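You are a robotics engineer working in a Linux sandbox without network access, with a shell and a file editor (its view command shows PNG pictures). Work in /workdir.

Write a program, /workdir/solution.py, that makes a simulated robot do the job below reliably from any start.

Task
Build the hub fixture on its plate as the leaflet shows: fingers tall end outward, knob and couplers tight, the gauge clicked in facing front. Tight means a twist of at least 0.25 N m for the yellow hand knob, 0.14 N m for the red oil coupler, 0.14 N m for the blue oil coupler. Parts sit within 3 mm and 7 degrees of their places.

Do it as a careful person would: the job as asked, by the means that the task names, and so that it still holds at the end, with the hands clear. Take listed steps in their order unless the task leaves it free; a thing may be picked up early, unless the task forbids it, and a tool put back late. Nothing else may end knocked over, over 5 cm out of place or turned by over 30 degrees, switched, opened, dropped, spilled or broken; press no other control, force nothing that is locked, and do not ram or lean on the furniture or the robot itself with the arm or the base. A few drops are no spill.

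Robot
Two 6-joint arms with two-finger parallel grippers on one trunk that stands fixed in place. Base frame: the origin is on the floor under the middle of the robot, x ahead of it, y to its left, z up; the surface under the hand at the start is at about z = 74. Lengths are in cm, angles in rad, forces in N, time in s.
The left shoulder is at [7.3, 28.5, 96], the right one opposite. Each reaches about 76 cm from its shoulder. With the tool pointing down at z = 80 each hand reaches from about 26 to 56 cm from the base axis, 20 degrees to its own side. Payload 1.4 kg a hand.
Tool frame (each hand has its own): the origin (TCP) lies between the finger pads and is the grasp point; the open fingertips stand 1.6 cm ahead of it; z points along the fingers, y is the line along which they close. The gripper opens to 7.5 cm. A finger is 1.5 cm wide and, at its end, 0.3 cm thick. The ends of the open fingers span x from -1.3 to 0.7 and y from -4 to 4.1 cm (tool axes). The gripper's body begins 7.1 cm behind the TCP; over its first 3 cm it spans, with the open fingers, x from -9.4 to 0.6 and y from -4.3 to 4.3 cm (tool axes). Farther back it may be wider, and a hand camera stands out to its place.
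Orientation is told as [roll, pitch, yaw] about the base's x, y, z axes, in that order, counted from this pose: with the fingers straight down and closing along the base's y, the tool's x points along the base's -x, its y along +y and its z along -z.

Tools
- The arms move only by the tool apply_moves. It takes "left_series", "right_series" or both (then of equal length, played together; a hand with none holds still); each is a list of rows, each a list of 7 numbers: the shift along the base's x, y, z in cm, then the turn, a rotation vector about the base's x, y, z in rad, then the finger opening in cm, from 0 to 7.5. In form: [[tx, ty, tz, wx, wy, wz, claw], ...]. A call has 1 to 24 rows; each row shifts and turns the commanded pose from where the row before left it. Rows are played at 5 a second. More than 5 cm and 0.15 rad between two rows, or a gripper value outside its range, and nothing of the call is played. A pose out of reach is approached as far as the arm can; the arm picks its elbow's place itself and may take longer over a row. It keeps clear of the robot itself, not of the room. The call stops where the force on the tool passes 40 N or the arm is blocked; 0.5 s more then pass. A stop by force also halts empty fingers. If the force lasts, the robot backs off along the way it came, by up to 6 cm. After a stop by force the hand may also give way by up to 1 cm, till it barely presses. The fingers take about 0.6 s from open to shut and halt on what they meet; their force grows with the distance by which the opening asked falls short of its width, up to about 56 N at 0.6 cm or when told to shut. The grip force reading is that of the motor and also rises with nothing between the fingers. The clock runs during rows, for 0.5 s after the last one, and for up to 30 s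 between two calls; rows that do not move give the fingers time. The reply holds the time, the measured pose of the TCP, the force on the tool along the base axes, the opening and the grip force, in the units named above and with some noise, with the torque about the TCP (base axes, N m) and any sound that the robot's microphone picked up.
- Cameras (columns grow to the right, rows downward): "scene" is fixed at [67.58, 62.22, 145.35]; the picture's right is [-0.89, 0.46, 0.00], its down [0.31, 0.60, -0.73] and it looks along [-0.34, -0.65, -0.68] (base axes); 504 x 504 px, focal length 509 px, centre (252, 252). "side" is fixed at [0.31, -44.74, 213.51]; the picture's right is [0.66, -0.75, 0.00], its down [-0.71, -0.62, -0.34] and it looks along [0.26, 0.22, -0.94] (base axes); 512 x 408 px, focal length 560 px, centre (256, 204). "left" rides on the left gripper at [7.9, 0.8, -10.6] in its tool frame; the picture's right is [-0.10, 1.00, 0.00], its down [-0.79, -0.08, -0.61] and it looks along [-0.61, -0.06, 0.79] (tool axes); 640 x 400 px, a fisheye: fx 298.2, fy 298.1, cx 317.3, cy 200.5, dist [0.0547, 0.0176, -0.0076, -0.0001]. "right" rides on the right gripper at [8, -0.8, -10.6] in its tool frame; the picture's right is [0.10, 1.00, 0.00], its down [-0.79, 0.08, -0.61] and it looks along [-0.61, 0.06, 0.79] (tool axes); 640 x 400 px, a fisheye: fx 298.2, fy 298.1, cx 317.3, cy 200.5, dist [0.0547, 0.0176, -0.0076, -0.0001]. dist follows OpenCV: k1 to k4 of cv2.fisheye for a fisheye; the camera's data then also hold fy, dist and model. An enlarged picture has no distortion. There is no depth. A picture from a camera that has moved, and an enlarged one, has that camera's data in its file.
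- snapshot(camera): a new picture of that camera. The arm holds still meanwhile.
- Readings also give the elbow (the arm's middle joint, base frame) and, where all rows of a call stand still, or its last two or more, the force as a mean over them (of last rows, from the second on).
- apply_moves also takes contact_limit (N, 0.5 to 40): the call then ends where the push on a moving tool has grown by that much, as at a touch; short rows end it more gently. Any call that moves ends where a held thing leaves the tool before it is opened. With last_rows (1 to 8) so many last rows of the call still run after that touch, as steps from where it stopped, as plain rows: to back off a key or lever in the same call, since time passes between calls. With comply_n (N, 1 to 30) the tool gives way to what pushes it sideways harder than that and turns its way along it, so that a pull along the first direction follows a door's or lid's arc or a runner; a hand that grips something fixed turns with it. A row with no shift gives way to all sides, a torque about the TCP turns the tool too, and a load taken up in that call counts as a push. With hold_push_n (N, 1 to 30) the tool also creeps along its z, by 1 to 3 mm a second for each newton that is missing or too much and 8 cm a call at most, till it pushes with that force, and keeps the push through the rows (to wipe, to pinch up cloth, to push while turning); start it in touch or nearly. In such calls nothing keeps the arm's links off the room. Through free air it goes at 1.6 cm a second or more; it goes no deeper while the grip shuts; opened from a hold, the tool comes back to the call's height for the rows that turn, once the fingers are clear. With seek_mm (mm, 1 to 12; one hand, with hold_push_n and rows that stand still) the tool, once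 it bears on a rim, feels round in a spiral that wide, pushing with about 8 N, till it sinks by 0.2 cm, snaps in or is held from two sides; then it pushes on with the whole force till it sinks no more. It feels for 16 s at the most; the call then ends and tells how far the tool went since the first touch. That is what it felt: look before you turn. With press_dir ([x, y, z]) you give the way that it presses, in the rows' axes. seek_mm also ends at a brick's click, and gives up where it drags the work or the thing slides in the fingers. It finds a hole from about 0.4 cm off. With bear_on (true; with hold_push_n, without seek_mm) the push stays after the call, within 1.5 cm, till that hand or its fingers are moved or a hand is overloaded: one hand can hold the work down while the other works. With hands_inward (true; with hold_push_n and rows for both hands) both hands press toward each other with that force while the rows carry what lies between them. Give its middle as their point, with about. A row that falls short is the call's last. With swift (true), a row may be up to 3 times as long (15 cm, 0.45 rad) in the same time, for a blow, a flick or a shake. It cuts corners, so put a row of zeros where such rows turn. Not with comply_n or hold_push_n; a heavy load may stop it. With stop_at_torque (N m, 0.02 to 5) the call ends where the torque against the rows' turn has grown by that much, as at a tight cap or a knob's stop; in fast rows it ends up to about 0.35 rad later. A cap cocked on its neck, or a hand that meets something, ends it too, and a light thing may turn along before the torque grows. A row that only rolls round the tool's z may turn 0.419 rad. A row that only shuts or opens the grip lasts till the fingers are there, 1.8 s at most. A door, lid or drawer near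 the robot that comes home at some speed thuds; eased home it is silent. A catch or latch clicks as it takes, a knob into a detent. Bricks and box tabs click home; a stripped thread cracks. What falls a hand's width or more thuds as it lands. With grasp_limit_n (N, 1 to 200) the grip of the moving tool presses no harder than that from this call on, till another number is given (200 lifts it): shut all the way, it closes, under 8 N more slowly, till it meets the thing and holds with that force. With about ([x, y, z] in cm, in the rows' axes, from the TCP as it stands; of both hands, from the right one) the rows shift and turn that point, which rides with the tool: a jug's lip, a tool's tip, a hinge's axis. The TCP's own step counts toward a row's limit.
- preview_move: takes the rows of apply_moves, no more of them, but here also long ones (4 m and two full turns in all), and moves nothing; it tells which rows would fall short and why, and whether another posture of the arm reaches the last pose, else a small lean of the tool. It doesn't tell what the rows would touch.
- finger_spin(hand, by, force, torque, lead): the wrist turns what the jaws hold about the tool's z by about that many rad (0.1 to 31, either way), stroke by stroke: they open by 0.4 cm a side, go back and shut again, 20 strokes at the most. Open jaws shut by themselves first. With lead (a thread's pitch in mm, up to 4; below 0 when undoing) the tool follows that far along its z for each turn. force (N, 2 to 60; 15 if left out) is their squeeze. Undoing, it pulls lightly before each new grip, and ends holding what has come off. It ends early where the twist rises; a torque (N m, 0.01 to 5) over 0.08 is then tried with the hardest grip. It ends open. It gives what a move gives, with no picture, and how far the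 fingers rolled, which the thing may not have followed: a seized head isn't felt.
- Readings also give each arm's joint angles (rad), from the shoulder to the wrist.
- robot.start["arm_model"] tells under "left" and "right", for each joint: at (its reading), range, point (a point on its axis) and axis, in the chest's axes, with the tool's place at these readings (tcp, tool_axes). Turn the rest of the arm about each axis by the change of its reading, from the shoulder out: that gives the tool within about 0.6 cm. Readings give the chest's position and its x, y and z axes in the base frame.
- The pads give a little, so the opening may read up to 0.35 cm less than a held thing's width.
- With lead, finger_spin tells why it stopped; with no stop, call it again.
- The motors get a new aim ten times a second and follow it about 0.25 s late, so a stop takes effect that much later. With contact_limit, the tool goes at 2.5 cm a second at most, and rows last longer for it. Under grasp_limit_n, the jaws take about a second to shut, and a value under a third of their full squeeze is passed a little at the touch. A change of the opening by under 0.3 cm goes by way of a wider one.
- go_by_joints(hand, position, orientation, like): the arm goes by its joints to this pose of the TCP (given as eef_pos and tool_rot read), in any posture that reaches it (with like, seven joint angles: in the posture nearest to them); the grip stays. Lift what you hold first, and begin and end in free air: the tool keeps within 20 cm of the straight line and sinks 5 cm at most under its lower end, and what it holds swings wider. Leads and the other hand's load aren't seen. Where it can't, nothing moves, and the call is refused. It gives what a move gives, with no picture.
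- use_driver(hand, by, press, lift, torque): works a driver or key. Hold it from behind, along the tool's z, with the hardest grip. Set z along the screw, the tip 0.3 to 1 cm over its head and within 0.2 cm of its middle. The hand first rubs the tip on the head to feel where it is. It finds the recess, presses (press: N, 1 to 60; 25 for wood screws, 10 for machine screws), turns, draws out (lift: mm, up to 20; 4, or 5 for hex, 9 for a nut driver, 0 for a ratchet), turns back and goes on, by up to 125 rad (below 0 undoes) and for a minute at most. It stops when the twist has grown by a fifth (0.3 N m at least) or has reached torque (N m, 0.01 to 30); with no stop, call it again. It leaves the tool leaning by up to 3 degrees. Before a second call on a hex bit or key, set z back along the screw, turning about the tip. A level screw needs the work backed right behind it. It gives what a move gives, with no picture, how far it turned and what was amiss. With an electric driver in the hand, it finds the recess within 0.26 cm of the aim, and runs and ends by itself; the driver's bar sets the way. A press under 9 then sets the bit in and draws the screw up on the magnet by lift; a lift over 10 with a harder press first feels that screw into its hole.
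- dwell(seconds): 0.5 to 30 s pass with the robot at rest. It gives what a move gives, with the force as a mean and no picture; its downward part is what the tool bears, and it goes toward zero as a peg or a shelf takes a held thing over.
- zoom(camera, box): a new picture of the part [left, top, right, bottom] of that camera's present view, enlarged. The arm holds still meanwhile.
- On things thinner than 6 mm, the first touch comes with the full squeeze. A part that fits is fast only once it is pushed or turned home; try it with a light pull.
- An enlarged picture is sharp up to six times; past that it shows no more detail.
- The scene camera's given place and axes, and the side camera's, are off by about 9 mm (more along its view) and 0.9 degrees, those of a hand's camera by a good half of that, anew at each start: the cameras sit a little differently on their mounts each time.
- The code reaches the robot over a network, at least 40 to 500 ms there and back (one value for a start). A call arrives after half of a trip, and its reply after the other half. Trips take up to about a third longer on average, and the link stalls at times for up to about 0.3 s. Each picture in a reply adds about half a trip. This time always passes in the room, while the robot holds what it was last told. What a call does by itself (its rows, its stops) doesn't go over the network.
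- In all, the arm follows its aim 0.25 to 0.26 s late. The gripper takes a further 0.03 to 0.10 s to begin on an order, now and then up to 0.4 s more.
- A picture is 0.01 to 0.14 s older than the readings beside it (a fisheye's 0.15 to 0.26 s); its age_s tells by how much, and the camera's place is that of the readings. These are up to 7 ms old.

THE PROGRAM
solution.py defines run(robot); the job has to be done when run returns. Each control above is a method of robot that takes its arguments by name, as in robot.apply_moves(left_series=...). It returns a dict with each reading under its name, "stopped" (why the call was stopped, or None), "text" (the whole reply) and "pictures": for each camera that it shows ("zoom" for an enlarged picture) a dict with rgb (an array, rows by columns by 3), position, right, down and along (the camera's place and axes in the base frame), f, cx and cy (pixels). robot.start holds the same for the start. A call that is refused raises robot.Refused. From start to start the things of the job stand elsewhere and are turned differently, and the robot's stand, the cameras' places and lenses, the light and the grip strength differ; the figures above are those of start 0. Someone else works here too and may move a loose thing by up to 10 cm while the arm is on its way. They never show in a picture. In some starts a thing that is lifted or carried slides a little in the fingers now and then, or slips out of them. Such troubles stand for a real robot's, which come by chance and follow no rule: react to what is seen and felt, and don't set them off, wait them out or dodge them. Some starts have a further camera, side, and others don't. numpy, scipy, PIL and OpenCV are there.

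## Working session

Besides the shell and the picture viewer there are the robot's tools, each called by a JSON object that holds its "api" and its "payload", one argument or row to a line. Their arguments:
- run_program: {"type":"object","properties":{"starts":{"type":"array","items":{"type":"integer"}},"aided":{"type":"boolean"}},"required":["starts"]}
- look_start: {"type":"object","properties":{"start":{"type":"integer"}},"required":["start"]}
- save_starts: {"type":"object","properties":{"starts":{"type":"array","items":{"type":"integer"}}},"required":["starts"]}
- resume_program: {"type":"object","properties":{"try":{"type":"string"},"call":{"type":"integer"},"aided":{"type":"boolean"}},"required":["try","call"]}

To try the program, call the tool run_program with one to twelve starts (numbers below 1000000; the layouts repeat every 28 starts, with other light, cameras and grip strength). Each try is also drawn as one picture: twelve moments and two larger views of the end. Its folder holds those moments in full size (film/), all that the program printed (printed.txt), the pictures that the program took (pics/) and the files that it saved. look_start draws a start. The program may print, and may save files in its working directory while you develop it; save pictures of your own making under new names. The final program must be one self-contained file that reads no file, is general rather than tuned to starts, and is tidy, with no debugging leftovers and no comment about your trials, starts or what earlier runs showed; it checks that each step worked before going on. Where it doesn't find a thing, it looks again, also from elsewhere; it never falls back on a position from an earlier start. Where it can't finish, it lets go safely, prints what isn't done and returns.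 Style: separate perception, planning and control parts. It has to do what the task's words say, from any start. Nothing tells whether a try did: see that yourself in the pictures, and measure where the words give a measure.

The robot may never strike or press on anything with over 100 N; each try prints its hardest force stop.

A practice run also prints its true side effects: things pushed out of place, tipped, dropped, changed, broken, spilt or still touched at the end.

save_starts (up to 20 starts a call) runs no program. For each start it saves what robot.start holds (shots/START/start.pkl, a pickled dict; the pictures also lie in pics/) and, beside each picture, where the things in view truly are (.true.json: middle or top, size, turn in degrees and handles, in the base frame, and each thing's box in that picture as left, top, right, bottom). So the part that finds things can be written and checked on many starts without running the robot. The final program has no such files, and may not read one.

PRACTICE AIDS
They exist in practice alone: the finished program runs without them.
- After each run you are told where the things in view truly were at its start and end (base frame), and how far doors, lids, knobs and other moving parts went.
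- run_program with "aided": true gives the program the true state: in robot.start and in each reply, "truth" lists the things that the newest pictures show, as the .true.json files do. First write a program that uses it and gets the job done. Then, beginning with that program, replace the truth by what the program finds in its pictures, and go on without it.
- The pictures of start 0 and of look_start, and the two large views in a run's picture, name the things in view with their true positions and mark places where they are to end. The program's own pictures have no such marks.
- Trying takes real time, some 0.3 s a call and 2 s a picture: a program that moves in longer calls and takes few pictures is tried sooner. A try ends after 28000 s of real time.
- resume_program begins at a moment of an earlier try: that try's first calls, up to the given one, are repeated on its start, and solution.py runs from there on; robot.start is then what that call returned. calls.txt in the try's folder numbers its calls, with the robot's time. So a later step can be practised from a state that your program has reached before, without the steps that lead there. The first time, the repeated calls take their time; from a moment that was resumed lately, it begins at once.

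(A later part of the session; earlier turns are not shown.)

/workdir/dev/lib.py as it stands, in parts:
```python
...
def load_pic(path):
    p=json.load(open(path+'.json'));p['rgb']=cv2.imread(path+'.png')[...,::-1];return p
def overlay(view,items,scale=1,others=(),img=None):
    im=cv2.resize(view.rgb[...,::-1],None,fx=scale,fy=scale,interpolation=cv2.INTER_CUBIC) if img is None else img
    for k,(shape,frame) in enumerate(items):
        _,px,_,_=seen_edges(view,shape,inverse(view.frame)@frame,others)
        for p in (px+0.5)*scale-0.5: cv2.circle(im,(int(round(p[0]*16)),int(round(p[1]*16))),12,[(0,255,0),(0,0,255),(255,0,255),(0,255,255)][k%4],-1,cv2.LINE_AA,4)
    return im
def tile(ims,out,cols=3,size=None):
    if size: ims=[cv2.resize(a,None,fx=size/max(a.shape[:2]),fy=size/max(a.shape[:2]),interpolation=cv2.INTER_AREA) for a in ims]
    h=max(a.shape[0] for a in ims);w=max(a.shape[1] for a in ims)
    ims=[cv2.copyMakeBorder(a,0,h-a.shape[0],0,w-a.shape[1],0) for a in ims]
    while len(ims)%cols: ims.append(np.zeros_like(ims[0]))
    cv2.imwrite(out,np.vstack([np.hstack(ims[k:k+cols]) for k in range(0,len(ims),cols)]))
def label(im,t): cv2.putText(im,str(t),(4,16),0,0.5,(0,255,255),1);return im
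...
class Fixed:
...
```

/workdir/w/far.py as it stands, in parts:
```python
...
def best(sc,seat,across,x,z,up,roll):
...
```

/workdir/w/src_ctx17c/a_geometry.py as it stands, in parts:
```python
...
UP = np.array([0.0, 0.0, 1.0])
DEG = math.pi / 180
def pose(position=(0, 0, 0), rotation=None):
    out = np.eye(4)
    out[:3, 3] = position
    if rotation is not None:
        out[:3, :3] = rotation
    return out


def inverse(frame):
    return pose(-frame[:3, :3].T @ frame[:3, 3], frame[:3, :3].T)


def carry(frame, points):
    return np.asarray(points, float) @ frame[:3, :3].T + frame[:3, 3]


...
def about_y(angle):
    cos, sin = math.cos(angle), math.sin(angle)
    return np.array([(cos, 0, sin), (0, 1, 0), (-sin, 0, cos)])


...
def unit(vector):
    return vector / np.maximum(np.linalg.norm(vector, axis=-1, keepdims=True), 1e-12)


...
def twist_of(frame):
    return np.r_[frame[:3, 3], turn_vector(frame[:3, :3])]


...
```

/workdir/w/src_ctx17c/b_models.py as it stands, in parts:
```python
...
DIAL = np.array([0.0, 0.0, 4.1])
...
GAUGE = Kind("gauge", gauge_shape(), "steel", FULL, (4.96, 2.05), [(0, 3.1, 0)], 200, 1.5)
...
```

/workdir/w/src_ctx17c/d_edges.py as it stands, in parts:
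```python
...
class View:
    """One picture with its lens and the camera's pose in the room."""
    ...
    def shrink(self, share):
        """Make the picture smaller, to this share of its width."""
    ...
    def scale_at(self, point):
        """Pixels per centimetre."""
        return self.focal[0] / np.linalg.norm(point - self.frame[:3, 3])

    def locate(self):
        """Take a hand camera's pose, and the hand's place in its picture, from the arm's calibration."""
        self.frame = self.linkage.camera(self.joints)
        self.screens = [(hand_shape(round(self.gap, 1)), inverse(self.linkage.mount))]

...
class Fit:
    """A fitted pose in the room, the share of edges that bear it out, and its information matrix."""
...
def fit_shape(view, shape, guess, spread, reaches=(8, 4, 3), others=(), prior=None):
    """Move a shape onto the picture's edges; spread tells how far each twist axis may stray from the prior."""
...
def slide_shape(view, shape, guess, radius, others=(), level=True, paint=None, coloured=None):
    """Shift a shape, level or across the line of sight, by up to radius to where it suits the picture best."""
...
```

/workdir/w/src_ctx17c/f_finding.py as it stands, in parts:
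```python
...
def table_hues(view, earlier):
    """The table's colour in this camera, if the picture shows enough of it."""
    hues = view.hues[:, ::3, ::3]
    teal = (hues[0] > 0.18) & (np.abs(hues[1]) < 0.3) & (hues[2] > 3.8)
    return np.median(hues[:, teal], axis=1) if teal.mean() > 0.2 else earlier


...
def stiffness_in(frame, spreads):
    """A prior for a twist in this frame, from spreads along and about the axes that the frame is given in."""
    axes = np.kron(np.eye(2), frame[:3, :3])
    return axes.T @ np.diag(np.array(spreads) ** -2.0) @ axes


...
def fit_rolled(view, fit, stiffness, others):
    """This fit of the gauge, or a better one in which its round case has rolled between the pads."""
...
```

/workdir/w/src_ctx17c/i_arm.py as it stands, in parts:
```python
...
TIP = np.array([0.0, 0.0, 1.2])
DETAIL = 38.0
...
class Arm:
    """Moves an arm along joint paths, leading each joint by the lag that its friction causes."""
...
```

View /workdir/w/a.png

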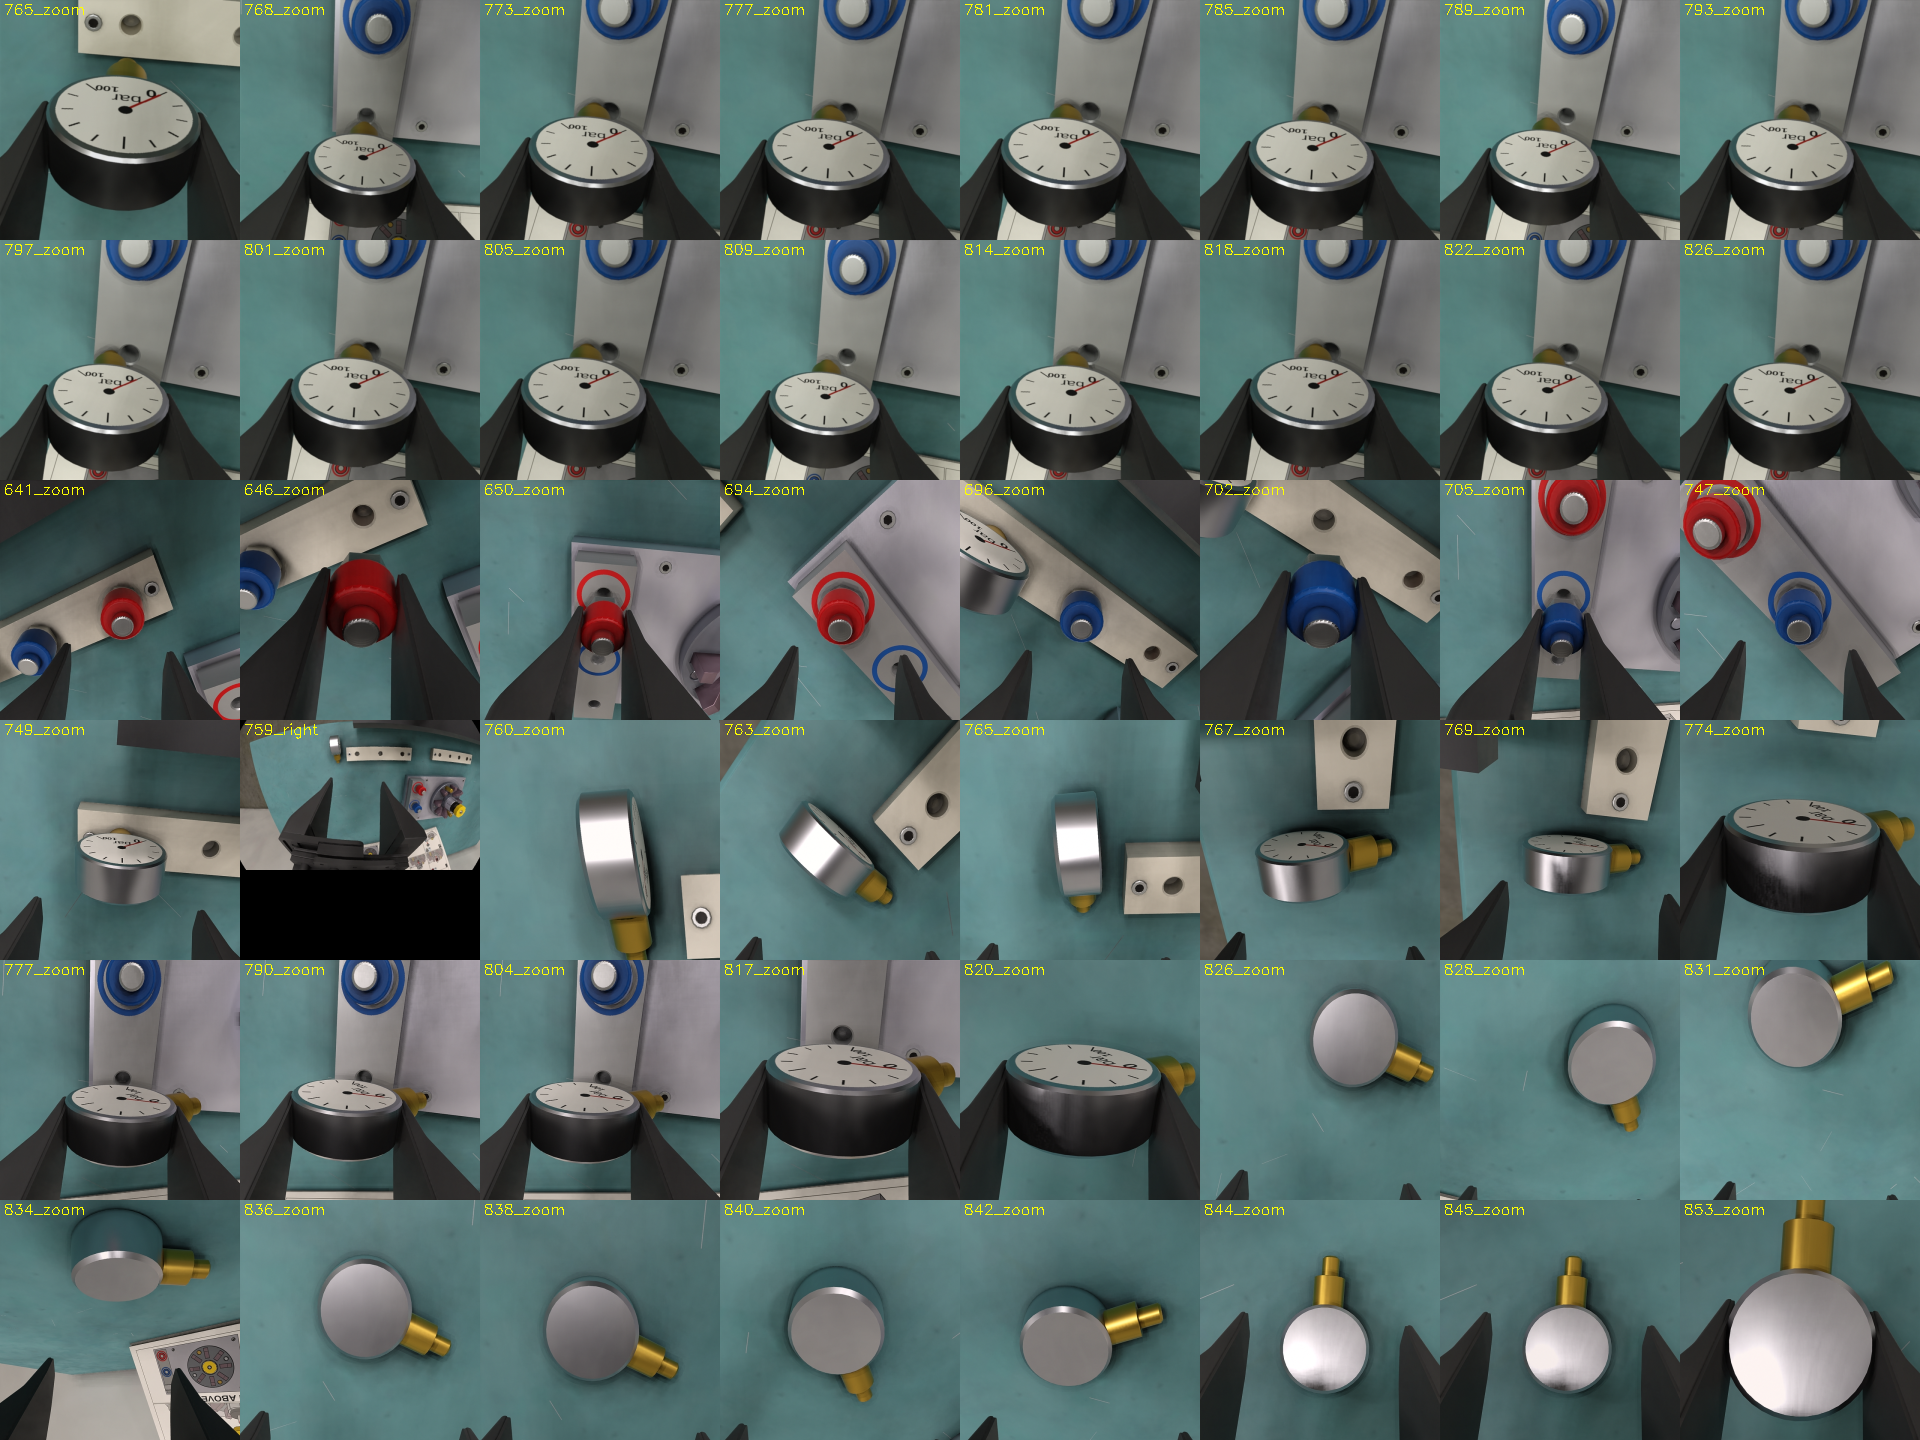

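```bash
cd /workdir && cat dev/lib.py; grep -n "GAUGE\|DIAL" src/*.py | grep -v '#D' | cut -c1-190; grep -n "def gauge" -A22 src/b_models.py; grep -n "def coloured" -A12 src/b_models.py; grep -v '#D' src/d_edges.py
```

```text
import glob,os,sys,pickle,json,time
exec(''.join(open(f).read() for f in sorted(glob.glob('/workdir/src/*.py'))+['/workdir/dev/hooks.py']))
def load_pic(path):
    p=json.load(open(path+'.json'));p['rgb']=cv2.imread(path+'.png')[...,::-1];return p
def overlay(view,items,scale=1,others=(),img=None):
    im=cv2.resize(view.rgb[...,::-1],None,fx=scale,fy=scale,interpolation=cv2.INTER_CUBIC) if img is None else img
    for k,(shape,frame) in enumerate(items):
        _,px,_,_=seen_edges(view,shape,inverse(view.frame)@frame,others)
        for p in (px+0.5)*scale-0.5: cv2.circle(im,(int(round(p[0]*16)),int(round(p[1]*16))),12,[(0,255,0),(0,0,255),(255,0,255),(0,255,255)][k%4],-1,cv2.LINE_AA,4)
    return im
def tile(ims,out,cols=3,size=None):
    if size: ims=[cv2.resize(a,None,fx=size/max(a.shape[:2]),fy=size/max(a.shape[:2]),interpolation=cv2.INTER_AREA) for a in ims]
    h=max(a.shape[0] for a in ims);w=max(a.shape[1] for a in ims)
    ims=[cv2.copyMakeBorder(a,0,h-a.shape[0],0,w-a.shape[1],0) for a in ims]
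    while len(ims)%cols: ims.append(np.zeros_like(ims[0]))
    cv2.imwrite(out,np.vstack([np.hstack(ims[k:k+cols]) for k in range(0,len(ims),cols)]))
def label(im,t): cv2.putText(im,str(t),(4,16),0,0.5,(0,255,255),1);return im
def load_log(path):
    d=pickle.load(open(path,'rb'));Ls={}
    for k,x in d['links'].items(): L=Linkage.__new__(Linkage);L.__dict__.update(x);Ls[k]=L
    V=[]
    for t,x in d['views']:
        x.pop('tone',None);v=View.__new__(View);v.__dict__.update(x);v.linkage=Ls[v.side];v.locate();v.tag=t;v.forget();V.append(v)
    d['V']=V;d['L']=Ls;return d
def last_state(run):
    return restore(max(glob.glob(f'/workdir/runs/{run}/state_*.pkl'),key=lambda p:int(p.split('_')[-1][:-4])))
def pic_view(run,num,w,side=None):
    f=glob.glob(f'/workdir/runs/{run}/pics/{num:03d}_*.png')[0][:-4];p=load_pic(f);v=View(p)
    arms=[a for a in w.arms if side in (None,a.side)]
    if f.split('_')[-1] in ('left','right'): arms=[a for a in w.arms if a.side==f.split('_')[-1]]
    a=max(arms,key=lambda a:-np.abs(a.linkage.told_pose(a.linkage.told_joints(v.given@inverse(a.linkage.told_mount)))@a.linkage.told_mount-v.given).max()+0.01*a.linkage.margin(a.linkage.told_joints(v.given@inverse(a.linkage.told_mount))))
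    v.linkage=a.linkage;v.joints=a.linkage.told_joints(v.given@inverse(a.linkage.told_mount));v.table_hues=table_hues(v,a.table_hues);v.locate();return v

def raw_view(run,num,b=None):
    d=pickle.load(open(glob.glob(f'/workdir/runs/{run}*')[0]+f'/n/{num:03d}.pkl','rb'));v=View.__new__(View);v.__dict__.update(d);v.rgb=cv2.imdecode(d['jpg'],1);v.forget()
    b=b or state_before(run,d['call']);v.linkage=b.arms[0 if d['side']>0 else 1].linkage;v.linkage.adopt(d['errors']);v.locate();v.b=b;return v
def state_before(run,call):
    fs=sorted(glob.glob(glob.glob(f'/workdir/runs/{run}*')[0]+'/state_*.pkl'),key=lambda p:int(p.split('_')[-1][:-4]))
    return restore(([f for f in fs if int(f.split('_')[-1][:-4])<call] or fs[:1])[-1])
def note_at(run,call,tag):
    d=glob.glob(f'/workdir/runs/{run}*')[0]
    for f in sorted(glob.glob(d+f'/n/*_{tag}.jpg')):
        n=int(f.split('/')[-1][:3])
        if pickle.load(open(d+f'/n/{n:03d}.pkl','rb'))['call']==call: return n
_named['BEAM']=STAND;_restore0=restore
def restore(path):
    b=_restore0(path);sc=b.scene
    if 'beam' in sc.fixed: del sc.fixed['beam'];sc.fixed={'stand':Thing(STAND,np.eye(4)),**sc.fixed}
    for t in sc.things():
        t.__dict__.setdefault('confirmed',False);t.__dict__.setdefault('landings',[])
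    b.__dict__.setdefault('vetted',{})
    return b
class Fixed:
    def __init__(s,L,frame,errors): s.mirror=L.mirror;s.mount=L.told_mount@twist(errors[-6:]);s._t=frame@inverse(s.mount);s.frame=frame;s.shoulder=L.shoulder
    def tool(s,j): return s._t
    def camera(s,j): return s.frame
_sb={}
def raw_view(run,num,b=None):
    d=pickle.load(open(glob.glob(f'/workdir/runs/{run}*')[0]+f'/n/{num:03d}.pkl','rb'));v=View.__new__(View);v.__dict__.update(d);v.rgb=cv2.imdecode(d['jpg'],1);v.forget()
    b=b or state_before(run,d['call']);v.linkage=Fixed(b.arms[0 if d['side']>0 else 1].linkage,d['frame'],d['errors']);v.locate();v.b=b;return v
def notes(run,tag):
    return [int(f.split('/')[-1][:3]) for f in sorted(glob.glob(glob.glob(f'/workdir/runs/{run}*')[0]+f'/n/*_{tag}.jpg'))]
src/b_models.py:13:DIAL = np.array([0.0, 0.0, 4.1])
src/b_models.py:134:    case = pose(DIAL, about_y(math.pi / 2))
src/b_models.py:242:GAUGE = Kind("gauge", gauge_shape(), "steel", FULL, (4.96, 2.05), [(0, 3.1, 0)], 200, 1.5)
src/b_models.py:265:    **{kind: [pose((*PORTS[kind.name], MANIFOLD_HEIGHT))] for kind in (RED_COUPLER, BLUE_COUPLER, GAUGE)}}
src/b_models.py:269:        CONE: [STUD_HEIGHT - 4.7], KNOB: [STUD_HEIGHT - 7.1], RED_COUPLER: [0.9], BLUE_COUPLER: [0.9], GAUGE: [1.2]}
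src/b_models.py:271:FASTENED = [*TIGHT, GAUGE]
src/f_finding.py:84:    return fit_rolled(view, best, stiffness, others) if kind is GAUGE else best
src/f_finding.py:89:    rolls = [turned(pose(), about_x(sign * degrees * DEG), DIAL)
src/f_finding.py:91:    rolled = max((fit_shape(view, GAUGE.shape, fit.frame @ roll, stiffness, (6, 4, 3), others) for roll in rolls),
src/f_finding.py:123:            or thing.kind and colour in (thing.kind.colour, {GAUGE: "yellow", FINGER: "pink"}.get(thing.kind))]
src/h_grasps.py:95:        if seat and not self.screwed and kind not in (BODY, GAUGE):
src/k_job.py:180:        for kind in (RED_COUPLER, BLUE_COUPLER, GAUGE):
src/m_screwing.py:222:                    and self.bottom_out() and (load.kind is not GAUGE or self.click_in())):
132:def gauge_shape():
133-    """The origin lies under the brass neck, the dial faces -x."""
134-    case = pose(DIAL, about_y(math.pi / 2))
135-    shape = Shape(0.18).lathe((2.38, -1.05), (2.48, -0.95), (2.48, 0.9), (2.38, 1.0), frame=case)
136-    shape.ring(2.19, -1.05, case).ring(0.21, -1.08, case)
137-    return shape.lathe((0.85, 0), (0.85, 1.8), rims=False).ring(0.85, 0).lathe((0.48, -1.2), (0.48, 0))
138-
139-
140-ROUND, FULL = 0.0, 2 * math.pi
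141-CLOSINGS = np.array([(0.0, 1.0, 0.0), (1.0, 0.0, 0.0)])
142-
143-
144-class Kind:
145-    """A sort of part: its shape, the turn about z after which it is the same again, and how it is held.
146-
147-    The pads close along its y or, across that, along its x, and find it so wide. Each purchase tells at which x
148-    they take it when it stands, down to which z they reach, and what that costs. One that flips is the same
149-    upside down; one that is steady is too broad ever to fall over.
150-    """
151-
152-    def __init__(self, name, shape, colour, period, widths, purchases, force, weight=0.3,
153-                 flips=False, mirrors=False, steady=False):
154-        self.name, self.shape, self.colour, self.period = name, shape, colour, period
163:    def coloured(self, frame):
164-        """The corners of what shows the part's own colour; polished sides mirror the table instead."""
165-        corners = carry(frame, self.shape.solids[0].corners if self.name in RACK_SEATS else self.shape.corners)
166-        return corners[corners[:, 2] > corners[:, 2].mean()] if self.mirrors else corners
167-
168-    def tipped(self, across, degrees):
169-        """The pose on the ground, with the middle over the origin, when it is tipped about a line of closing."""
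170-        tip = turn(degrees * DEG * CLOSINGS[across])
171-        return pose((*-(tip @ self.middle)[:2], -(self.shape.corners @ tip[2]).min()), tip)
172-
173-    @functools.cached_property
174-    def basins(self):
175-        """Each way to rest: the line and the degrees of its tip, and how far it may be off and still sink back."""
# =============================================================================
# Perception: pictures and the fitting of shapes to their edges
# =============================================================================

class View:
    """One picture with its lens and the camera's pose in the room."""

    def __init__(self, picture, frame=None):
        self.rgb = np.ascontiguousarray(picture["rgb"])
        self.height, self.width = self.rgb.shape[:2]
        self.focal = np.array([picture["f"], picture.get("fy", picture["f"])])
        self.centre = np.array([picture["cx"], picture["cy"]]) - 0.5
        self.distortion = picture.get("dist")
        self.given = pose(picture["position"], Rotation.from_matrix(np.column_stack(
            [picture["right"], picture["down"], picture["along"]])).as_matrix())
        self.frame = self.given if frame is None else frame
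        self.linkage, self.joints, self.gap, self.screens, self.table_hues = None, None, OPEN, [], None
        self.forget()

    def forget(self):
        """Drop what can be worked out from the picture again."""
        self._tone, self._hues, self._grains = None, None, {}

    def shrink(self, share):
        """Make the picture smaller, to this share of its width."""
        size = np.round(np.array([self.width, self.height]) * share).astype(int)
        shares = size / (self.width, self.height)
        self.rgb = cv2.resize(self.rgb, size.tolist(), interpolation=cv2.INTER_AREA)
        self.focal, self.centre = self.focal * shares, (self.centre + 0.5) * shares - 0.5
        self.width, self.height = size.tolist()
        self.forget()

    @property
    def tone(self):
        if self._tone is None:
            self._tone = cv2.GaussianBlur(np.log(self.rgb.astype(np.float32) + 24), (0, 0), 0.8)
        return self._tone

    @property
    def hues(self):
        """Green over red, blue over green, and brightness, each as a logarithm."""
        if self._hues is None:
            red, green, blue = cv2.split(cv2.GaussianBlur(np.log(self.rgb.astype(np.float32) + 4), (0, 0), 0.8))
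            self._hues = np.stack([green - red, blue - green, green])
        return self._hues

    def paint(self, colour):
        """How surely each pixel has this colour, judged against the light that the teal table shows."""
        green, blue, bright = self.hues + (np.float32((0.42, 0.04, 0)) - self.table_hues)[:, None, None]
        margins = {
            "table": lambda: [(0.14 - np.abs(green - 0.42)) / 0.06, (0.1 - np.abs(blue - 0.04)) / 0.04],
            "steel": lambda: [(0.29 - green) / 0.14, (green + 0.04) / 0.04, (blue + 0.02) / 0.04, (bright + 1.2) / 0.3],
            "mauve": lambda: [(0.28 - green) / 0.12, (green + 0.4) / 0.1, (blue - 0.065) / 0.03],
            "pink": lambda: [(-0.02 - green) / 0.04, (green + 0.3) / 0.1, (blue - 0.07) / 0.03],
            "black": lambda: [(0.3 - green) / 0.1, (green + 0.3) / 0.1, (0.1 - blue) / 0.04, (-0.7 - bright) / 0.3],
            "yellow": lambda: [(-0.3 - blue) / 0.15, (green + 0.7) / 0.1],
            "red": lambda: [(-0.4 - green) / 0.2, (blue + 0.3) / 0.1],
            "blue": lambda: [(green - 0.6) / 0.2, (blue - 0.25) / 0.1]}[colour]()
        margin = functools.reduce(np.minimum, margins)
        return np.clip(0.5 + (np.maximum(margin, (-0.9 - bright) / 0.3) if colour == "mauve" else margin), 0, 1)

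    def cover(self, things, margin):
        """A mask of the hand and of these shapes in their frames, grown by so many pixels."""
        mask, to_camera = np.zeros((self.height, self.width), np.uint8), inverse(self.frame)
        for shape, frame in self.screens + [(shape, to_camera @ frame) for shape, frame in things]:
            for solid in shape.solids:
                points = carry(frame, solid.outline)
                points = points[points[:, 2] > 0.15 * np.linalg.norm(points, axis=1)]
                if len(points) > 2:
                    cv2.fillConvexPoly(mask, cv2.convexHull(self.pixels(points).round().astype(np.int32)), 1)
        return cv2.dilate(mask, cv2.getStructuringElement(cv2.MORPH_ELLIPSE, (2 * margin + 1,) * 2)) > 0

    def scale_at(self, point):
        """Pixels per centimetre."""
        return self.focal[0] / np.linalg.norm(point - self.frame[:3, 3])

    def locate(self):
        """Take a hand camera's pose, and the hand's place in its picture, from the arm's calibration."""
        self.frame = self.linkage.camera(self.joints)
        self.screens = [(hand_shape(round(self.gap, 1)), inverse(self.linkage.mount))]

    def _bend(self, angle):
        k, square = self.distortion, angle * angle
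        return angle * (1 + square * (k[0] + square * (k[1] + square * (k[2] + square * k[3]))))

    def pixels(self, points):
        """Where points given in the camera's own frame appear."""
        flat = points[..., :2]
        if self.distortion is None:
            return flat / np.maximum(points[..., 2:], 1e-3) * self.focal + self.centre
        radius = np.maximum(np.linalg.norm(flat, axis=-1, keepdims=True), 1e-9)
        angle = np.minimum(np.arctan2(radius, points[..., 2:]), 1.4)
        return flat / radius * self._bend(angle) * self.focal + self.centre

    def project(self, points):
        return self.pixels(carry(inverse(self.frame), points))

    def rays(self, pixels):
        flat = (np.asarray(pixels, float) - self.centre) / self.focal
        if self.distortion is None:
            local = unit(np.concatenate([flat, np.ones_like(flat[..., :1])], axis=-1))
        else:
            radius = np.maximum(np.linalg.norm(flat, axis=-1, keepdims=True), 1e-9)
            angles = np.linspace(0, 1.4, 300)
            angle = np.interp(radius, self._bend(angles), angles)
            local = np.concatenate([flat / radius * np.sin(angle), np.cos(angle)], axis=-1)
        return local @ self.frame[:3, :3].T

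    def on_level(self, pixels, z):
        """The points at height z that the pixels show."""
        rays, eye = self.rays(pixels), self.frame[:3, 3]
        return eye + rays * (z - eye[2]) / np.minimum(rays[..., 2:], -0.02)

    def inside(self, pixels, border=3):
        within = ((pixels >= border) & (pixels < np.array([self.width, self.height]) - border)).all(axis=-1)
        if self.distortion is not None:
            within &= np.linalg.norm((pixels - self.centre) / self.focal, axis=-1) < 1.15
        return within

    def screened(self, points, others=(), margin=0.12):
        """Which points (camera frame) lie behind the hand or behind the other things."""
        hidden = np.zeros(len(points), bool)
        to_camera = inverse(self.frame)
        for shape, frame in self.screens + [(shape, to_camera @ frame) for shape, frame in others]:
            back = inverse(frame)
            hidden |= shape.hides(back[:3, 3], carry(back, points), margin)
        return hidden

    @staticmethod
    def sample(image, pixels):
        pixels = pixels.astype(np.float32)
        return cv2.remap(image, pixels[..., 0], pixels[..., 1], cv2.INTER_LINEAR,
                         borderMode=cv2.BORDER_REPLICATE)

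    def grain(self, shrink):
        """Strength and doubled direction of the edges in the picture made smaller by this factor."""
        if shrink not in self._grains:
            small = cv2.resize(self.tone, None, fx=1 / shrink, fy=1 / shrink, interpolation=cv2.INTER_AREA)
            small = cv2.GaussianBlur(small, (0, 0), 0.7)
            x, y = (cv2.Sobel(small, cv2.CV_32F, *order, scale=0.125) for order in ((1, 0), (0, 1)))
            self._grains[shrink] = cv2.merge([sum(cv2.split(x * x - y * y)), sum(cv2.split(2 * x * y))])
        return self._grains[shrink]

    def crossings(self, pixels, normals, reach, keep=4):
        """Offsets and strengths of the clearest edges that cross each normal."""
        steps = np.arange(-reach - 2, reach + 3.0)
        sideways = normals[:, ::-1] * (1, -1)
        line = pixels[:, None] + steps[None, :, None] * normals[:, None]
        profile = sum(self.sample(self.tone, line + side * sideways[:, None]) for side in (-2, -1, 0, 1, 2)) / 5
        change = np.linalg.norm(profile[:, 2:] - profile[:, :-2], axis=2)
        before, middle, after = change[:, :-2], change[:, 1:-1], change[:, 2:]
        peak = (middle >= before) & (middle > after) & (middle > 0.035)
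        offsets = steps[2:-2] + 0.5 * (before - after) / np.minimum(before + after - 2 * middle, -1e-6)
        strengths = np.where(peak, middle, 0)
        best = np.argsort(-strengths, axis=1)[:, :keep]
        return np.take_along_axis(offsets, best, 1), np.take_along_axis(strengths, best, 1)


def seen_edges(view, shape, local, others=()):
    """The visible edge points of a shape that has the pose local in the camera's frame."""
    points, tangents, seen = shape.edges(inverse(local)[:3, 3])
    placed = carry(local, points)
    pixels = view.pixels(placed)
    along = view.pixels(carry(local, points + 0.01 * tangents)) - pixels
    seen &= view.inside(pixels) & (placed[:, 2] > 1)
    seen[seen] = ~view.screened(placed[seen], others)
    return points[seen], pixels[seen], unit(along[seen])[:, ::-1] * (1, -1), seen


def edge_slopes(view, local, points, normals):
    """Pixels of the points, and how they move along the normals with a twist of the shape."""
    pixels = view.pixels(carry(local, points))
    placed = carry(local, points)
    slide = np.stack([((view.pixels(placed + 0.01 * axis) - pixels) * normals).sum(axis=1) / 0.01
                      for axis in local[:3, :3].T], axis=1)
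    return pixels, np.hstack([slide, np.cross(points, slide)])


class Fit:
    """A fitted pose in the room, the share of edges that bear it out, and its information matrix."""

    def __init__(self, frame, support=0.0, count=0, information=None):
        self.frame, self.support, self.count, self.information = frame, support, count, information


def fit_shape(view, shape, guess, spread, reaches=(8, 4, 3), others=(), prior=None):
    """Move a shape onto the picture's edges; spread tells how far each twist axis may stray from the prior."""
    local = inverse(view.frame) @ guess
    anchor = inverse(view.frame) @ (guess if prior is None else prior)
    stiffness = np.diag(np.asarray(spread, float) ** -2) if np.ndim(spread) == 1 else spread
    for reach in reaches:
        points, origin, normals, _ = seen_edges(view, shape, local, others)
        if len(points) < 8:
            return Fit(guess)
        offsets, strengths = view.crossings(origin, normals, reach)
        clarity = strengths / (strengths + 0.12)
        for width in (0.6 * reach, 0.45 * reach, 0.3 * reach, 0.3 * reach):
            width = max(width, 0.7)
            pixels, slopes = edge_slopes(view, local, points, normals)
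            misses = offsets - ((pixels - origin) * normals).sum(axis=1)[:, None]
            votes = clarity * np.exp(-0.5 * (misses / width) ** 2)
            best = votes.argmax(axis=1)[:, None]
            miss, vote = np.take_along_axis(misses, best, 1)[:, 0], np.take_along_axis(votes, best, 1)[:, 0]
            weights = vote / (2.0 * width) ** 2
            information = slopes.T @ (slopes * weights[:, None])
            pull = slopes.T @ (weights * miss) - stiffness @ twist_of(inverse(anchor) @ local)
            local = local @ twist(np.linalg.solve(information + stiffness, pull))
    return Fit(view.frame @ local, float(np.mean((np.abs(miss) < 1.2) & (vote > 0))), len(points), information)


def agreed(frame, fits):
    """The pose near this one on which fits from several views agree, each as far as it is sure."""
    fits, apart = [fit for fit in fits if fit.count], np.diag([0.15] * 3 + [0.01] * 3) ** 2
    weights = [np.linalg.inv(np.linalg.inv(fit.information + 1e-3 * np.eye(6)) + apart) for fit in fits]
    pull = sum((weight @ twist_of(inverse(frame) @ fit.frame) for weight, fit in zip(weights, fits)), np.zeros(6))
    return frame @ twist(np.linalg.solve(sum(weights) + np.eye(6), pull))


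def filling(view, paint, corners, shifts=np.zeros((1, 2))):
    """For each shift in pixels, the mean paint inside the corners' outline, and that just around it."""
    hull = cv2.convexHull(view.project(corners).astype(np.float32))[:, 0]
    hull = np.vstack([hull, hull[:1]])
    lengths = np.r_[0, np.cumsum(np.linalg.norm(np.diff(hull, axis=0), axis=1))]
    rim = np.stack([np.interp(np.linspace(0, lengths[-1], 24, endpoint=False), lengths, axis) for axis in hull.T], 1)
    middle = rim.mean(axis=0)
    inner = np.vstack([middle + share * (rim[::step] - middle) for share, step in ((0.8, 1), (0.5, 2), (0.2, 6))])
    outer = rim + unit(rim - middle) * max(2.5, 0.2 * view.scale_at(corners[0]))
    return np.array([view.sample(paint, points + shifts[:, None]).mean(axis=1) for points in (inner, outer)])


def suits(view, pixels, normals, shifts, shrink, paint=None, coloured=None):
    """How well edges suit the picture, made smaller by a factor, when moved by each of the shifts in pixels."""
    if len(pixels) < 8:
        return np.zeros(len(shifts))
    keep = np.linspace(0, len(pixels) - 1, min(len(pixels), 130)).astype(int)
    spots = np.float32((pixels[keep] + 0.5) / shrink - 0.5) + np.float32(shifts / shrink)[:, None]
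    grain = view.sample(view.grain(shrink), spots)
    x, y = normals[keep].T.astype(np.float32)
    across = np.sqrt(np.maximum(grain[..., 0] * (x * x - y * y) + grain[..., 1] * (2 * x * y), 0))
    scores = (across / (across + 0.04)).mean(axis=1)
    return scores if paint is None else scores + (0.6, -0.6) @ filling(view, paint, coloured, shifts)


@functools.lru_cache(maxsize=None)
def ball(radius, dimensions):
    """The points of a grid that lie within so many steps of its origin."""
    steps = np.array(list(itertools.product(range(-radius, radius + 1), repeat=dimensions)))
    return steps[np.linalg.norm(steps, axis=1) <= radius + 0.5]


def slide_shape(view, shape, guess, radius, others=(), level=True, paint=None, coloured=None):
    """Shift a shape, level or across the line of sight, by up to radius to where it suits the picture best."""
    points, pixels, normals, _ = seen_edges(view, shape, inverse(view.frame) @ guess, others)
    if len(points) < 8:
        return guess, 0.0
    middle = carry(guess, points.mean(axis=0))
    reach = radius * view.scale_at(middle)
    shrink = int(max(1, round(reach / 14)))
    shifts = shrink * ball(round(reach / shrink), 2)
    scores = suits(view, pixels, normals, shifts, shrink, paint, coloured)
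    target, eye = view.project(middle) + shifts[scores.argmax()], view.frame[:3, 3]
    moved = view.on_level(target, middle[2]) if level else eye + np.linalg.norm(middle - eye) * view.rays(target)
    return shifted(guess, moved - middle), float(scores.max())
```

```bash
cd /workdir; ls -t w/*.py | head -12; grep -l "fit_rolled\|rolled" w/*.py | head; ls runs | tail -40 | tr '\n' ' '; grep -n "class Kind" -A45 src/b_models.py
```

```text
w/final_v2.py
w/e17e.py
w/t.py
w/e17d.py
w/e17c.py
w/t191.py
w/final_v1.py
w/clean.py
w/e17b.py
w/clean_before.py
w/e17a.py
w/k2.py
w/clean.py
w/clean_before.py
w/e16c.py
w/final_v1.py
w/final_v2.py
w/k2.py
056_start173 056_start174 056_start175 056_start176 056_start177 056_start178 056_start179 056_start180 056_start181 057_start172 057_start173 057_start176 057_start178 057_start181 058_start182 058_start183 058_start184 058_start185 058_start186 058_start187 058_start188 058_start189 058_start190 058_start191 058_start192 058_start193 059_start191 061_start194 061_start195 061_start196 061_start197 061_start198 061_start199 061_start200 061_start201 061_start202 061_start203 061_start204 061_start205 r061_start205 144:class Kind:
145-    """A sort of part: its shape, the turn about z after which it is the same again, and how it is held.
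146-
147-    The pads close along its y or, across that, along its x, and find it so wide. Each purchase tells at which x
148-    they take it when it stands, down to which z they reach, and what that costs. One that flips is the same
149-    upside down; one that is steady is too broad ever to fall over.
150-    """
151-
152-    def __init__(self, name, shape, colour, period, widths, purchases, force, weight=0.3,
153-                 flips=False, mirrors=False, steady=False):
154-        self.name, self.shape, self.colour, self.period = name, shape, colour, period
155-        self.widths, self.purchases, self.force, self.flips, self.mirrors = widths, purchases, force, flips, mirrors
156-        self.weight, self.widest_tip, corners = weight, 45 if steady else 90 if flips else 180, shape.corners
157-        self.radius, self.height = np.linalg.norm(corners[:, :2], axis=1).max(), corners[:, 2].max()
158-        self.middle = np.array([0, 0, self.height / 2])
159-        self.skin = np.vstack([solid.skin(0.8) for solid in shape.solids])
160-        self.balance = np.average([solid.centroid for solid in shape.solids], axis=0,
161-                                  weights=[solid.volume for solid in shape.solids])
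162-
163-    def coloured(self, frame):
164-        """The corners of what shows the part's own colour; polished sides mirror the table instead."""
165-        corners = carry(frame, self.shape.solids[0].corners if self.name in RACK_SEATS else self.shape.corners)
166-        return corners[corners[:, 2] > corners[:, 2].mean()] if self.mirrors else corners
167-
168-    def tipped(self, across, degrees):
169-        """The pose on the ground, with the middle over the origin, when it is tipped about a line of closing."""
170-        tip = turn(degrees * DEG * CLOSINGS[across])
171-        return pose((*-(tip @ self.middle)[:2], -(self.shape.corners @ tip[2]).min()), tip)
172-
173-    @functools.cached_property
174-    def basins(self):
175-        """Each way to rest: the line and the degrees of its tip, and how far it may be off and still sink back."""
176-        basins = []
177-        for across in (0, 1) if self.period == FULL else (0,):
178-            heights = [carry(self.tipped(across, degrees), self.balance)[2] for degrees in range(360)]
179-            for degrees in range(-140, 91) if self.period == FULL else range(self.widest_tip + 1):
180-                back, forth = (next(step for step in range(360) if heights[(degrees + sign * (step + 1)) % 360]
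181-                                    <= heights[(degrees + sign * step) % 360]) for sign in (-1, 1))
182-                if back and forth and (back + forth > 20 or not degrees):
183-                    basins.append((across, degrees, -back, forth))
184-        return basins
185-
186-    def rests(self, standing):
187-        """Poses in which it stands as it is to be fitted, or else rests otherwise, with its middle over the origin."""
188-        for across, degrees, _, _ in self.basins:
189-            if standing == (degrees == 0) and (degrees or not across):
```

```bash
cd /workdir && cat w/k2.py; cat w/e16c.py | head -60; cat dev/hooks.py | head -70; grep -n "note(" src/l_handling.py src/m_screwing.py | cut -c1-260; for r in runs/05[0-9]*; do echo -n "$r:$(ls $r/n/*.pkl 2>/dev/null | wc -l) "; done
```

```text
exec(open('../dev/lib.py').read())
for run in sorted(glob.glob('/workdir/runs/05[67]_*')):
    run=os.path.basename(run);lines=open(f'/workdir/runs/{run}/log.txt').read().split('\n')
    c0=[int(l[1:l.index(']')]) for l in lines if '== plan gauge' in l]
    if not c0: continue
    b=state_before(run,c0[0]+1);out=[]
    for n in notes(run,'held')[-22:]:
        d=pickle.load(open(f'/workdir/runs/{run}/n/{n:03d}.pkl','rb'))
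        if d['call']<c0[0] or len(out)>7: continue
        v=raw_view(run,n,b);fr=d['frames'][0];held=inverse(v.linkage.tool(0))@fr
        st=stiffness_in(held,[0.1,0.1,0.1,0.006,0.025,0.01])
        f=fit_shape(v,GAUGE.shape,fr,st,(4,3))
        r=fit_rolled(v,f,st,())
        out.append(f"{d['call']}: {f.support:.2f}>{r.support:.2f} {twist_of(inverse(f.frame)@r.frame)[3]/DEG:.1f}")
    print(run,' | '.join(out),flush=True)
    for n in notes(run,'touch')[-14:][:5]:
        d=pickle.load(open(f'/workdir/runs/{run}/n/{n:03d}.pkl','rb'))
        if d['call']<c0[0]: continue
        v=raw_view(run,n,b);fr=pickle.load(open(f'/workdir/runs/{run}/n/{n+1:03d}.pkl','rb'))['frames'][0]
        seat=b.scene.plate@SEATS[GAUGE][0]
        f=fit_resting(v,GAUGE,fr,seat[2,3],b.scene.screens(v,seat[:3,3],b.scene.loose(GAUGE)))
        print('    touch',d['call'],round(f.support,2),f.count,(f.frame-fr)[:3,3],(f.frame-seat)[:3,3])
exec(open('dev/ed.py').read())
sub('m','''        fit = fit_resting(view, load.kind, load.frame, seat[2, 3] + rim, others)''','''        fit = fit_resting(view, load.kind, load.frame, seat[2, 3] + load.kind.skin[:, 2].min() + rim, others)''')
sub('m','''        """Lower the load into its seat and let go of it."""
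''','''        """Lower the load into its seat and let go of it.

        The spring is let go a little higher, since fingertips that open in the body's recess would wedge there.
        """
''')
sub('m','''                self.release(hold.opening, hold.site.rise)
                return self.check(''','''                if load.kind is SPRING:
                    load.arm.glide(load.tool_for(load.seat, BOSS_HEIGHT - RECESS_FLOOR), step=0.4, free=False)
                    log("  raised", load.offset)  #D
                self.release(hold.opening, hold.site.rise)
                return self.check(''')
sub('b','''    case = pose((0, 0, 4.1), about_y(math.pi / 2))''','''    case = pose(DIAL, about_y(math.pi / 2))''')
sub('b','''RACK_SEATS = {"red coupler": 6.1, "blue coupler": 0.0, "gauge": -6.1}
''','''RACK_SEATS = {"red coupler": 6.1, "blue coupler": 0.0, "gauge": -6.1}
DIAL = np.array([0.0, 0.0, 4.1])
''')
sub('f','''        if most > 0.6:
            break
    return best
''','''        if most > 0.6:
            break
    return fit_rolled(view, best, stiffness, others) if kind is GAUGE else best


def fit_rolled(view, fit, stiffness, others):
    """This fit of the gauge, or a better one in which its round case has rolled between the pads."""
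    rolls = [turned(pose(), about_x(sign * degrees * DEG), DIAL) for degrees in (2, 4, 6, 8, 11, 14) for sign in (1, -1)]
    rolled = max((fit_shape(view, GAUGE.shape, fit.frame @ roll, stiffness, (6, 4, 3), others) for roll in rolls),
                 key=lambda each: each.support)
    return rolled if rolled.support > fit.support + 0.025 else fit
''')
import pickle,time,os
np.set_printoptions(precision=3,suppress=True,linewidth=200)
_notes=[0]
def note(view,tag,items,*info,others=()):
    im=cv2.resize(view.rgb[...,::-1],None,fx=1,fy=1);im=cv2.LUT(im,(255*(np.arange(256)/255)**0.8).astype(np.uint8))
    for k,(shape,frame) in enumerate(items):
        if frame is None: continue
        _,px,_,_=seen_edges(view,shape,inverse(view.frame)@frame,others)
        for p in px: cv2.circle(im,(int(round(p[0]*16)),int(round(p[1]*16))),13,[(0,255,0),(0,0,255),(255,0,255),(0,255,255)][k%4],-1,cv2.LINE_AA,4)
    cv2.putText(im,f'{_notes[0]} c{Spy.calls} {tag} '+' '.join(f'{x:.2f}' if isinstance(x,float) else str(x) for x in info),(4,18),0,0.6,(0,255,255),2)
    os.makedirs('n',exist_ok=True);cv2.imwrite(f'n/{_notes[0]:03d}_{tag.replace(" ","_")}.jpg',im);raw=dict(jpg=cv2.imencode('.jpg',view.rgb,[cv2.IMWRITE_JPEG_QUALITY,96,cv2.IMWRITE_JPEG_SAMPLING_FACTOR,cv2.IMWRITE_JPEG_SAMPLING_FACTOR_444])[1],call=Spy.calls,frames=[f for _,f in items],side=view.linkage and view.linkage.mirror,errors=view.linkage and view.linkage.errors,**{k:getattr(view,k) for k in 'height width focal centre distortion given frame joints gap table_hues'.split()});pickle.dump(raw,open(f'n/{_notes[0]:03d}.pkl','wb'));_notes[0]+=1
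def log(*a):
    with open('log.txt','a') as f: print(f'[{Spy.calls}]',*[f'{x:.2f}' if isinstance(x,float) else x for x in a],file=f)
class Spy:
    calls=0;robot=None;truth=None
    def __getattr__(self,name):
        if name.startswith('__'): raise AttributeError(name)
        f=getattr(Spy.robot,name)
        if not callable(f) or name=='Refused': return f
        def call(**k):
            r=f(**k);Spy.calls+=1
            if r.get('stopped'): log('  stopped:',name,r['stopped'])
            if r.get('truth'): Spy.truth=r['truth']
            if r.get('heard'): log('  heard:',r['heard'])
            return r
        return call
_named={k:v for k,v in globals().items() if isinstance(v,(Shape,Kind))}
_named.update({k+'.shape':v.shape for k,v in list(_named.items()) if isinstance(v,Kind)})
_ids={id(v):k for k,v in _named.items()}
class _P(pickle.Pickler):
    def persistent_id(self,o):
        if isinstance(o,View): o.forget()
        if isinstance(o,Spy): return 'spy'
        if isinstance(o,type) and o.__name__ in globals() and globals()[o.__name__] is o: return 'class:'+o.__name__
        return _ids.get(id(o))
class _U(pickle.Unpickler):
    def persistent_load(self,k): return Spy() if k=='spy' else globals()[k[6:]] if k.startswith('class:') else _named[k]
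def checkpoint(state,tag=''):
    with open(f'state_{Spy.calls}.pkl','wb') as f: _P(f).dump((Spy.calls,state))
    log('checkpoint',tag,'cpu',time.process_time(),'MB',__import__('resource').getrusage(0).ru_maxrss//1024,time.strftime('%H:%M:%S'))
def restore(path):
    Spy.calls,state=_U(open(path,'rb')).load();return state
src/l_handling.py:64:        note(view, "confirm", [(part.kind.shape, match.seen)], match.score, match.support)  #D
src/l_handling.py:76:        note(view, "refind", [(kind.shape, match.seen)], match.score, match.support)  #D
src/l_handling.py:180:        note(view, "held", [(load.kind.shape, fit.frame)], fit.support, fit.count)  #D
src/m_screwing.py:117:        note(view, "base", [(shape, fit.frame)], fit.support, fit.count, others=others)  #D
src/m_screwing.py:142:        note(view, "touch", [(load.kind.shape, fit.frame)], fit.support, fit.count, others=others)  #D
src/m_screwing.py:280:        note(view, "seated", [(kind.shape, fit.frame)], fit.support, fit.count, float(shown), others=others)  #D
runs/050_start127:0 runs/051_start127:0 runs/052_start127:10 runs/053_start127:0 runs/054_start141:389 runs/054_start145:383 runs/054_start146:340 runs/054_start149:536 runs/054_start153:400 runs/054_start155:446 runs/054_start156:651 runs/054_start159:319 runs/054_start161:343 runs/054_start162:320 runs/054_start164:358 runs/054_start165:408 runs/055_start141:68 runs/055_start146:87 runs/055_start159:68 runs/056_start170:222 runs/056_start171:185 runs/056_start172:208 runs/056_start173:244 runs/056_start174:198 runs/056_start175:226 runs/056_start176:220 runs/056_start177:224 runs/056_start178:216 runs/056_start179:240 runs/056_start180:252 runs/056_start181:243 runs/057_start172:131 runs/057_start173:130 runs/057_start176:780 runs/057_start178:147 runs/057_start181:204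 runs/058_start182:0 runs/058_start183:0 runs/058_start184:0 runs/058_start185:0 runs/058_start186:0 runs/058_start187:0 runs/058_start188:0 runs/058_start189:0 runs/058_start190:0 runs/058_start191:0 runs/058_start192:0 runs/058_start193:0 runs/059_start191:56 
```

```bash
cd /workdir/w && sed -n 38,62p ../src/i_arm.py; grep -n "def look" -A22 ../src/i_arm.py; cat > g1.py <<'E'
exec(open('../dev/lib.py').read())
class Fake:
    start=pickle.load(open('/workdir/shots/205/start.pkl','rb'))
arm=Arm(Fake(),'right');L=arm.linkage
def getview(run,num):
    f=glob.glob(f'/workdir/runs/{run}/pics/{num:03d}_*.png')[0][:-4];v=View(load_pic(f))
    th=None
    for g in sorted(glob.glob(f'/workdir/runs/{run}/pics/0*_right.png'))[:8]: th=table_hues(View(load_pic(g[:-4])),th)
    v.linkage=Fixed(L,v.given,np.zeros(6));v.gap=4.9;v.joints=0;v.table_hues=table_hues(v,th);v.locate()
    p=carry(v.linkage.tool(0),TIP)
    if v.scale_at(p)>DETAIL: v.shrink(DETAIL/v.scale_at(p))
    return v
def base(v):
    tool=v.linkage.tool(0);best=Fit(None)
    y=tool[:3,1]*np.sign(tool[1,1]);x=unit(np.cross(y,UP));R=np.c_[x,y,np.cross(x,y)]
    for up in (-0.3,0.3,0.9):
      for sw in (0,0.08,-0.08):
        fr=pose(tool[:3,3]+up*UP,R@about_y(sw))@pose(-DIAL)
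        fr=slide_shape(v,GAUGE.shape,fr,1.5,level=False)[0]
        f=fit_shape(v,GAUGE.shape,fr,[0.5,0.5,0.5,0.006,0.05,0.03],(16,8,4,3))
        if f.support>best.support: best=f
    return best
if __name__=='__main__':
    ims=[];data=[]
    todo=[('061_start196',n) for n in (765,768,773,789,809,830)]
    for run in sorted(glob.glob('/workdir/runs/061_*')+glob.glob('/workdir/runs/058_*')):
        run=os.path.basename(run)
        if run[-3:] in ('196','202','205','191','192'): continue
        nums=sorted(int(os.path.basename(f).split('_')[0]) for f in glob.glob(f'/workdir/runs/{run}/pics/*.png'))
        todo+=[(run,n) for n in nums[-3:-1]]
    for run,n in todo:
        v=getview(run,n);f=base(v);held=inverse(v.linkage.tool(0))@f.frame
        st=stiffness_in(held,[0.1,0.1,0.1,0.006,0.025,0.01])
        r=fit_rolled(v,f,st,())
        print(run,n,f"{f.support:.2f}>{r.support:.2f} {twist_of(inverse(f.frame)@r.frame)[3]/DEG:.1f}",flush=True)
        ims.append(label(overlay(v,[(GAUGE.shape,f.frame)]+[(GAUGE.shape,r.frame)]*(r is not f)),f'{run[-3:]} {n}'));data.append((run,n,f.frame))
    pickle.dump(data,open('g1.pkl','wb'));tile(ims[:12],'a.png',4,480)
E
timeout 550 python g1.py
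```

```text
class Arm:
    """Moves an arm along joint paths, leading each joint by the lag that its friction causes."""

    def __init__(self, robot, side):
        self.robot, self.side = robot, side
        self.lens = View(robot.start["pictures"][side])
        self.linkage = Linkage(side, inverse(told_tool(robot.start, side)) @ self.lens.given)
        self._read(robot.start)
        self.opening, self.table_hues = OPEN, table_hues(self.lens, np.float32((0.42, 0.04, 4.9)))
        self.point, self.lift, self.sag, self.sounds = TIP, 0.0, np.zeros(6), 0
        self.resume()

    def _read(self, reply):
        self.reply = reply
        self.joints = self.linkage.told_joints(told_tool(reply, self.side))
        self.gap = reply[self.side + "_finger_gap"]

    @property
    def tool(self):
        return self.linkage.tool(self.joints)

    @property
    def torque(self):
        """The torque on the tool about the upright, in N m."""
        return self.reply[self.side + "_wrist_torque"][2]
159:    def look(self, point=None, width=10.0):
160-        """A picture of the hand's camera, enlarged to about this width around the point if one is given.
161-
162-        A picture is older than its readings, so it is taken again if they show that the arm had not come to rest.
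163-        """
164-        for _ in range(4):
165-            view, before = self._shoot(point, width), self.tool
166-            self.joints = self.linkage.told_joints(view.given @ inverse(self.linkage.told_mount))
167-            if np.linalg.norm((self.tool - before)[:3, 3]) < 0.13:
168-                break
169-            log("  moving", (self.tool - before)[:3, 3])  #D
170-        self.table_hues = table_hues(view, self.table_hues)
171-        view.linkage, view.joints, view.gap, view.table_hues = self.linkage, self.joints, self.gap, self.table_hues
172-        view.locate()
173-        if point is not None and view.scale_at(point) > DETAIL:
174-            view.shrink(DETAIL / view.scale_at(point))
175-        return view
176-
177-
061_start196 765 0.88>0.88 0.0
061_start196 768 0.84>0.84 0.0
061_start196 773 0.84>0.84 0.0
061_start196 789 0.86>0.86 0.0
061_start196 809 0.87>0.87 0.0
061_start196 830 0.81>0.81 0.0
058_start182 811 0.91>0.91 0.0
058_start182 816 0.91>0.91 0.0
058_start183 857 0.89>0.89 0.0
058_start183 860 0.86>0.86 0.0
058_start184 893 0.82>0.82 0.0
058_start184 896 0.53>0.53 0.0
058_start185 724 0.81>0.81 0.0
058_start185 727 0.83>0.83 0.0
058_start186 739 0.88>0.88 0.0
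058_start186 742 0.82>0.82 0.0
058_start187 935 0.87>0.87 0.0
058_start187 938 0.89>0.89 0.0
058_start188 769 0.91>0.91 0.0
058_start188 772 0.88>0.88 0.0
058_start189 901 0.81>0.86 1.3
058_start189 904 0.77>0.82 -1.7
058_start190 716 0.82>0.82 0.0
058_start190 719 0.79>0.79 0.0
058_start193 1015 0.88>0.88 0.0
058_start193 1018 0.83>0.83 0.0
061_start194 804 0.92>0.92 0.0
061_start194 807 0.90>0.90 0.0
061_start195 787 0.91>0.91 0.0
061_start195 790 0.91>0.91 0.0
061_start197 793 0.87>0.87 0.0
061_start197 796 0.78>0.78 0.0
061_start198 752 0.92>0.92 0.0
061_start198 755 0.90>0.90 0.0
061_start199 843 0.85>0.85 0.0
061_start199 846 0.77>0.77 0.0
061_start200 849 0.89>0.89 0.0
061_start200 852 0.93>0.93 0.0
061_start201 1040 0.43>0.43 0.0
061_start201 1043 0.44>0.44 0.0
061_start203 809 0.90>0.90 0.0
061_start203 813 0.50>0.59 4.0
061_start204 949 0.91>0.91 0.0
061_start204 953 0.87>0.87 0.0
```

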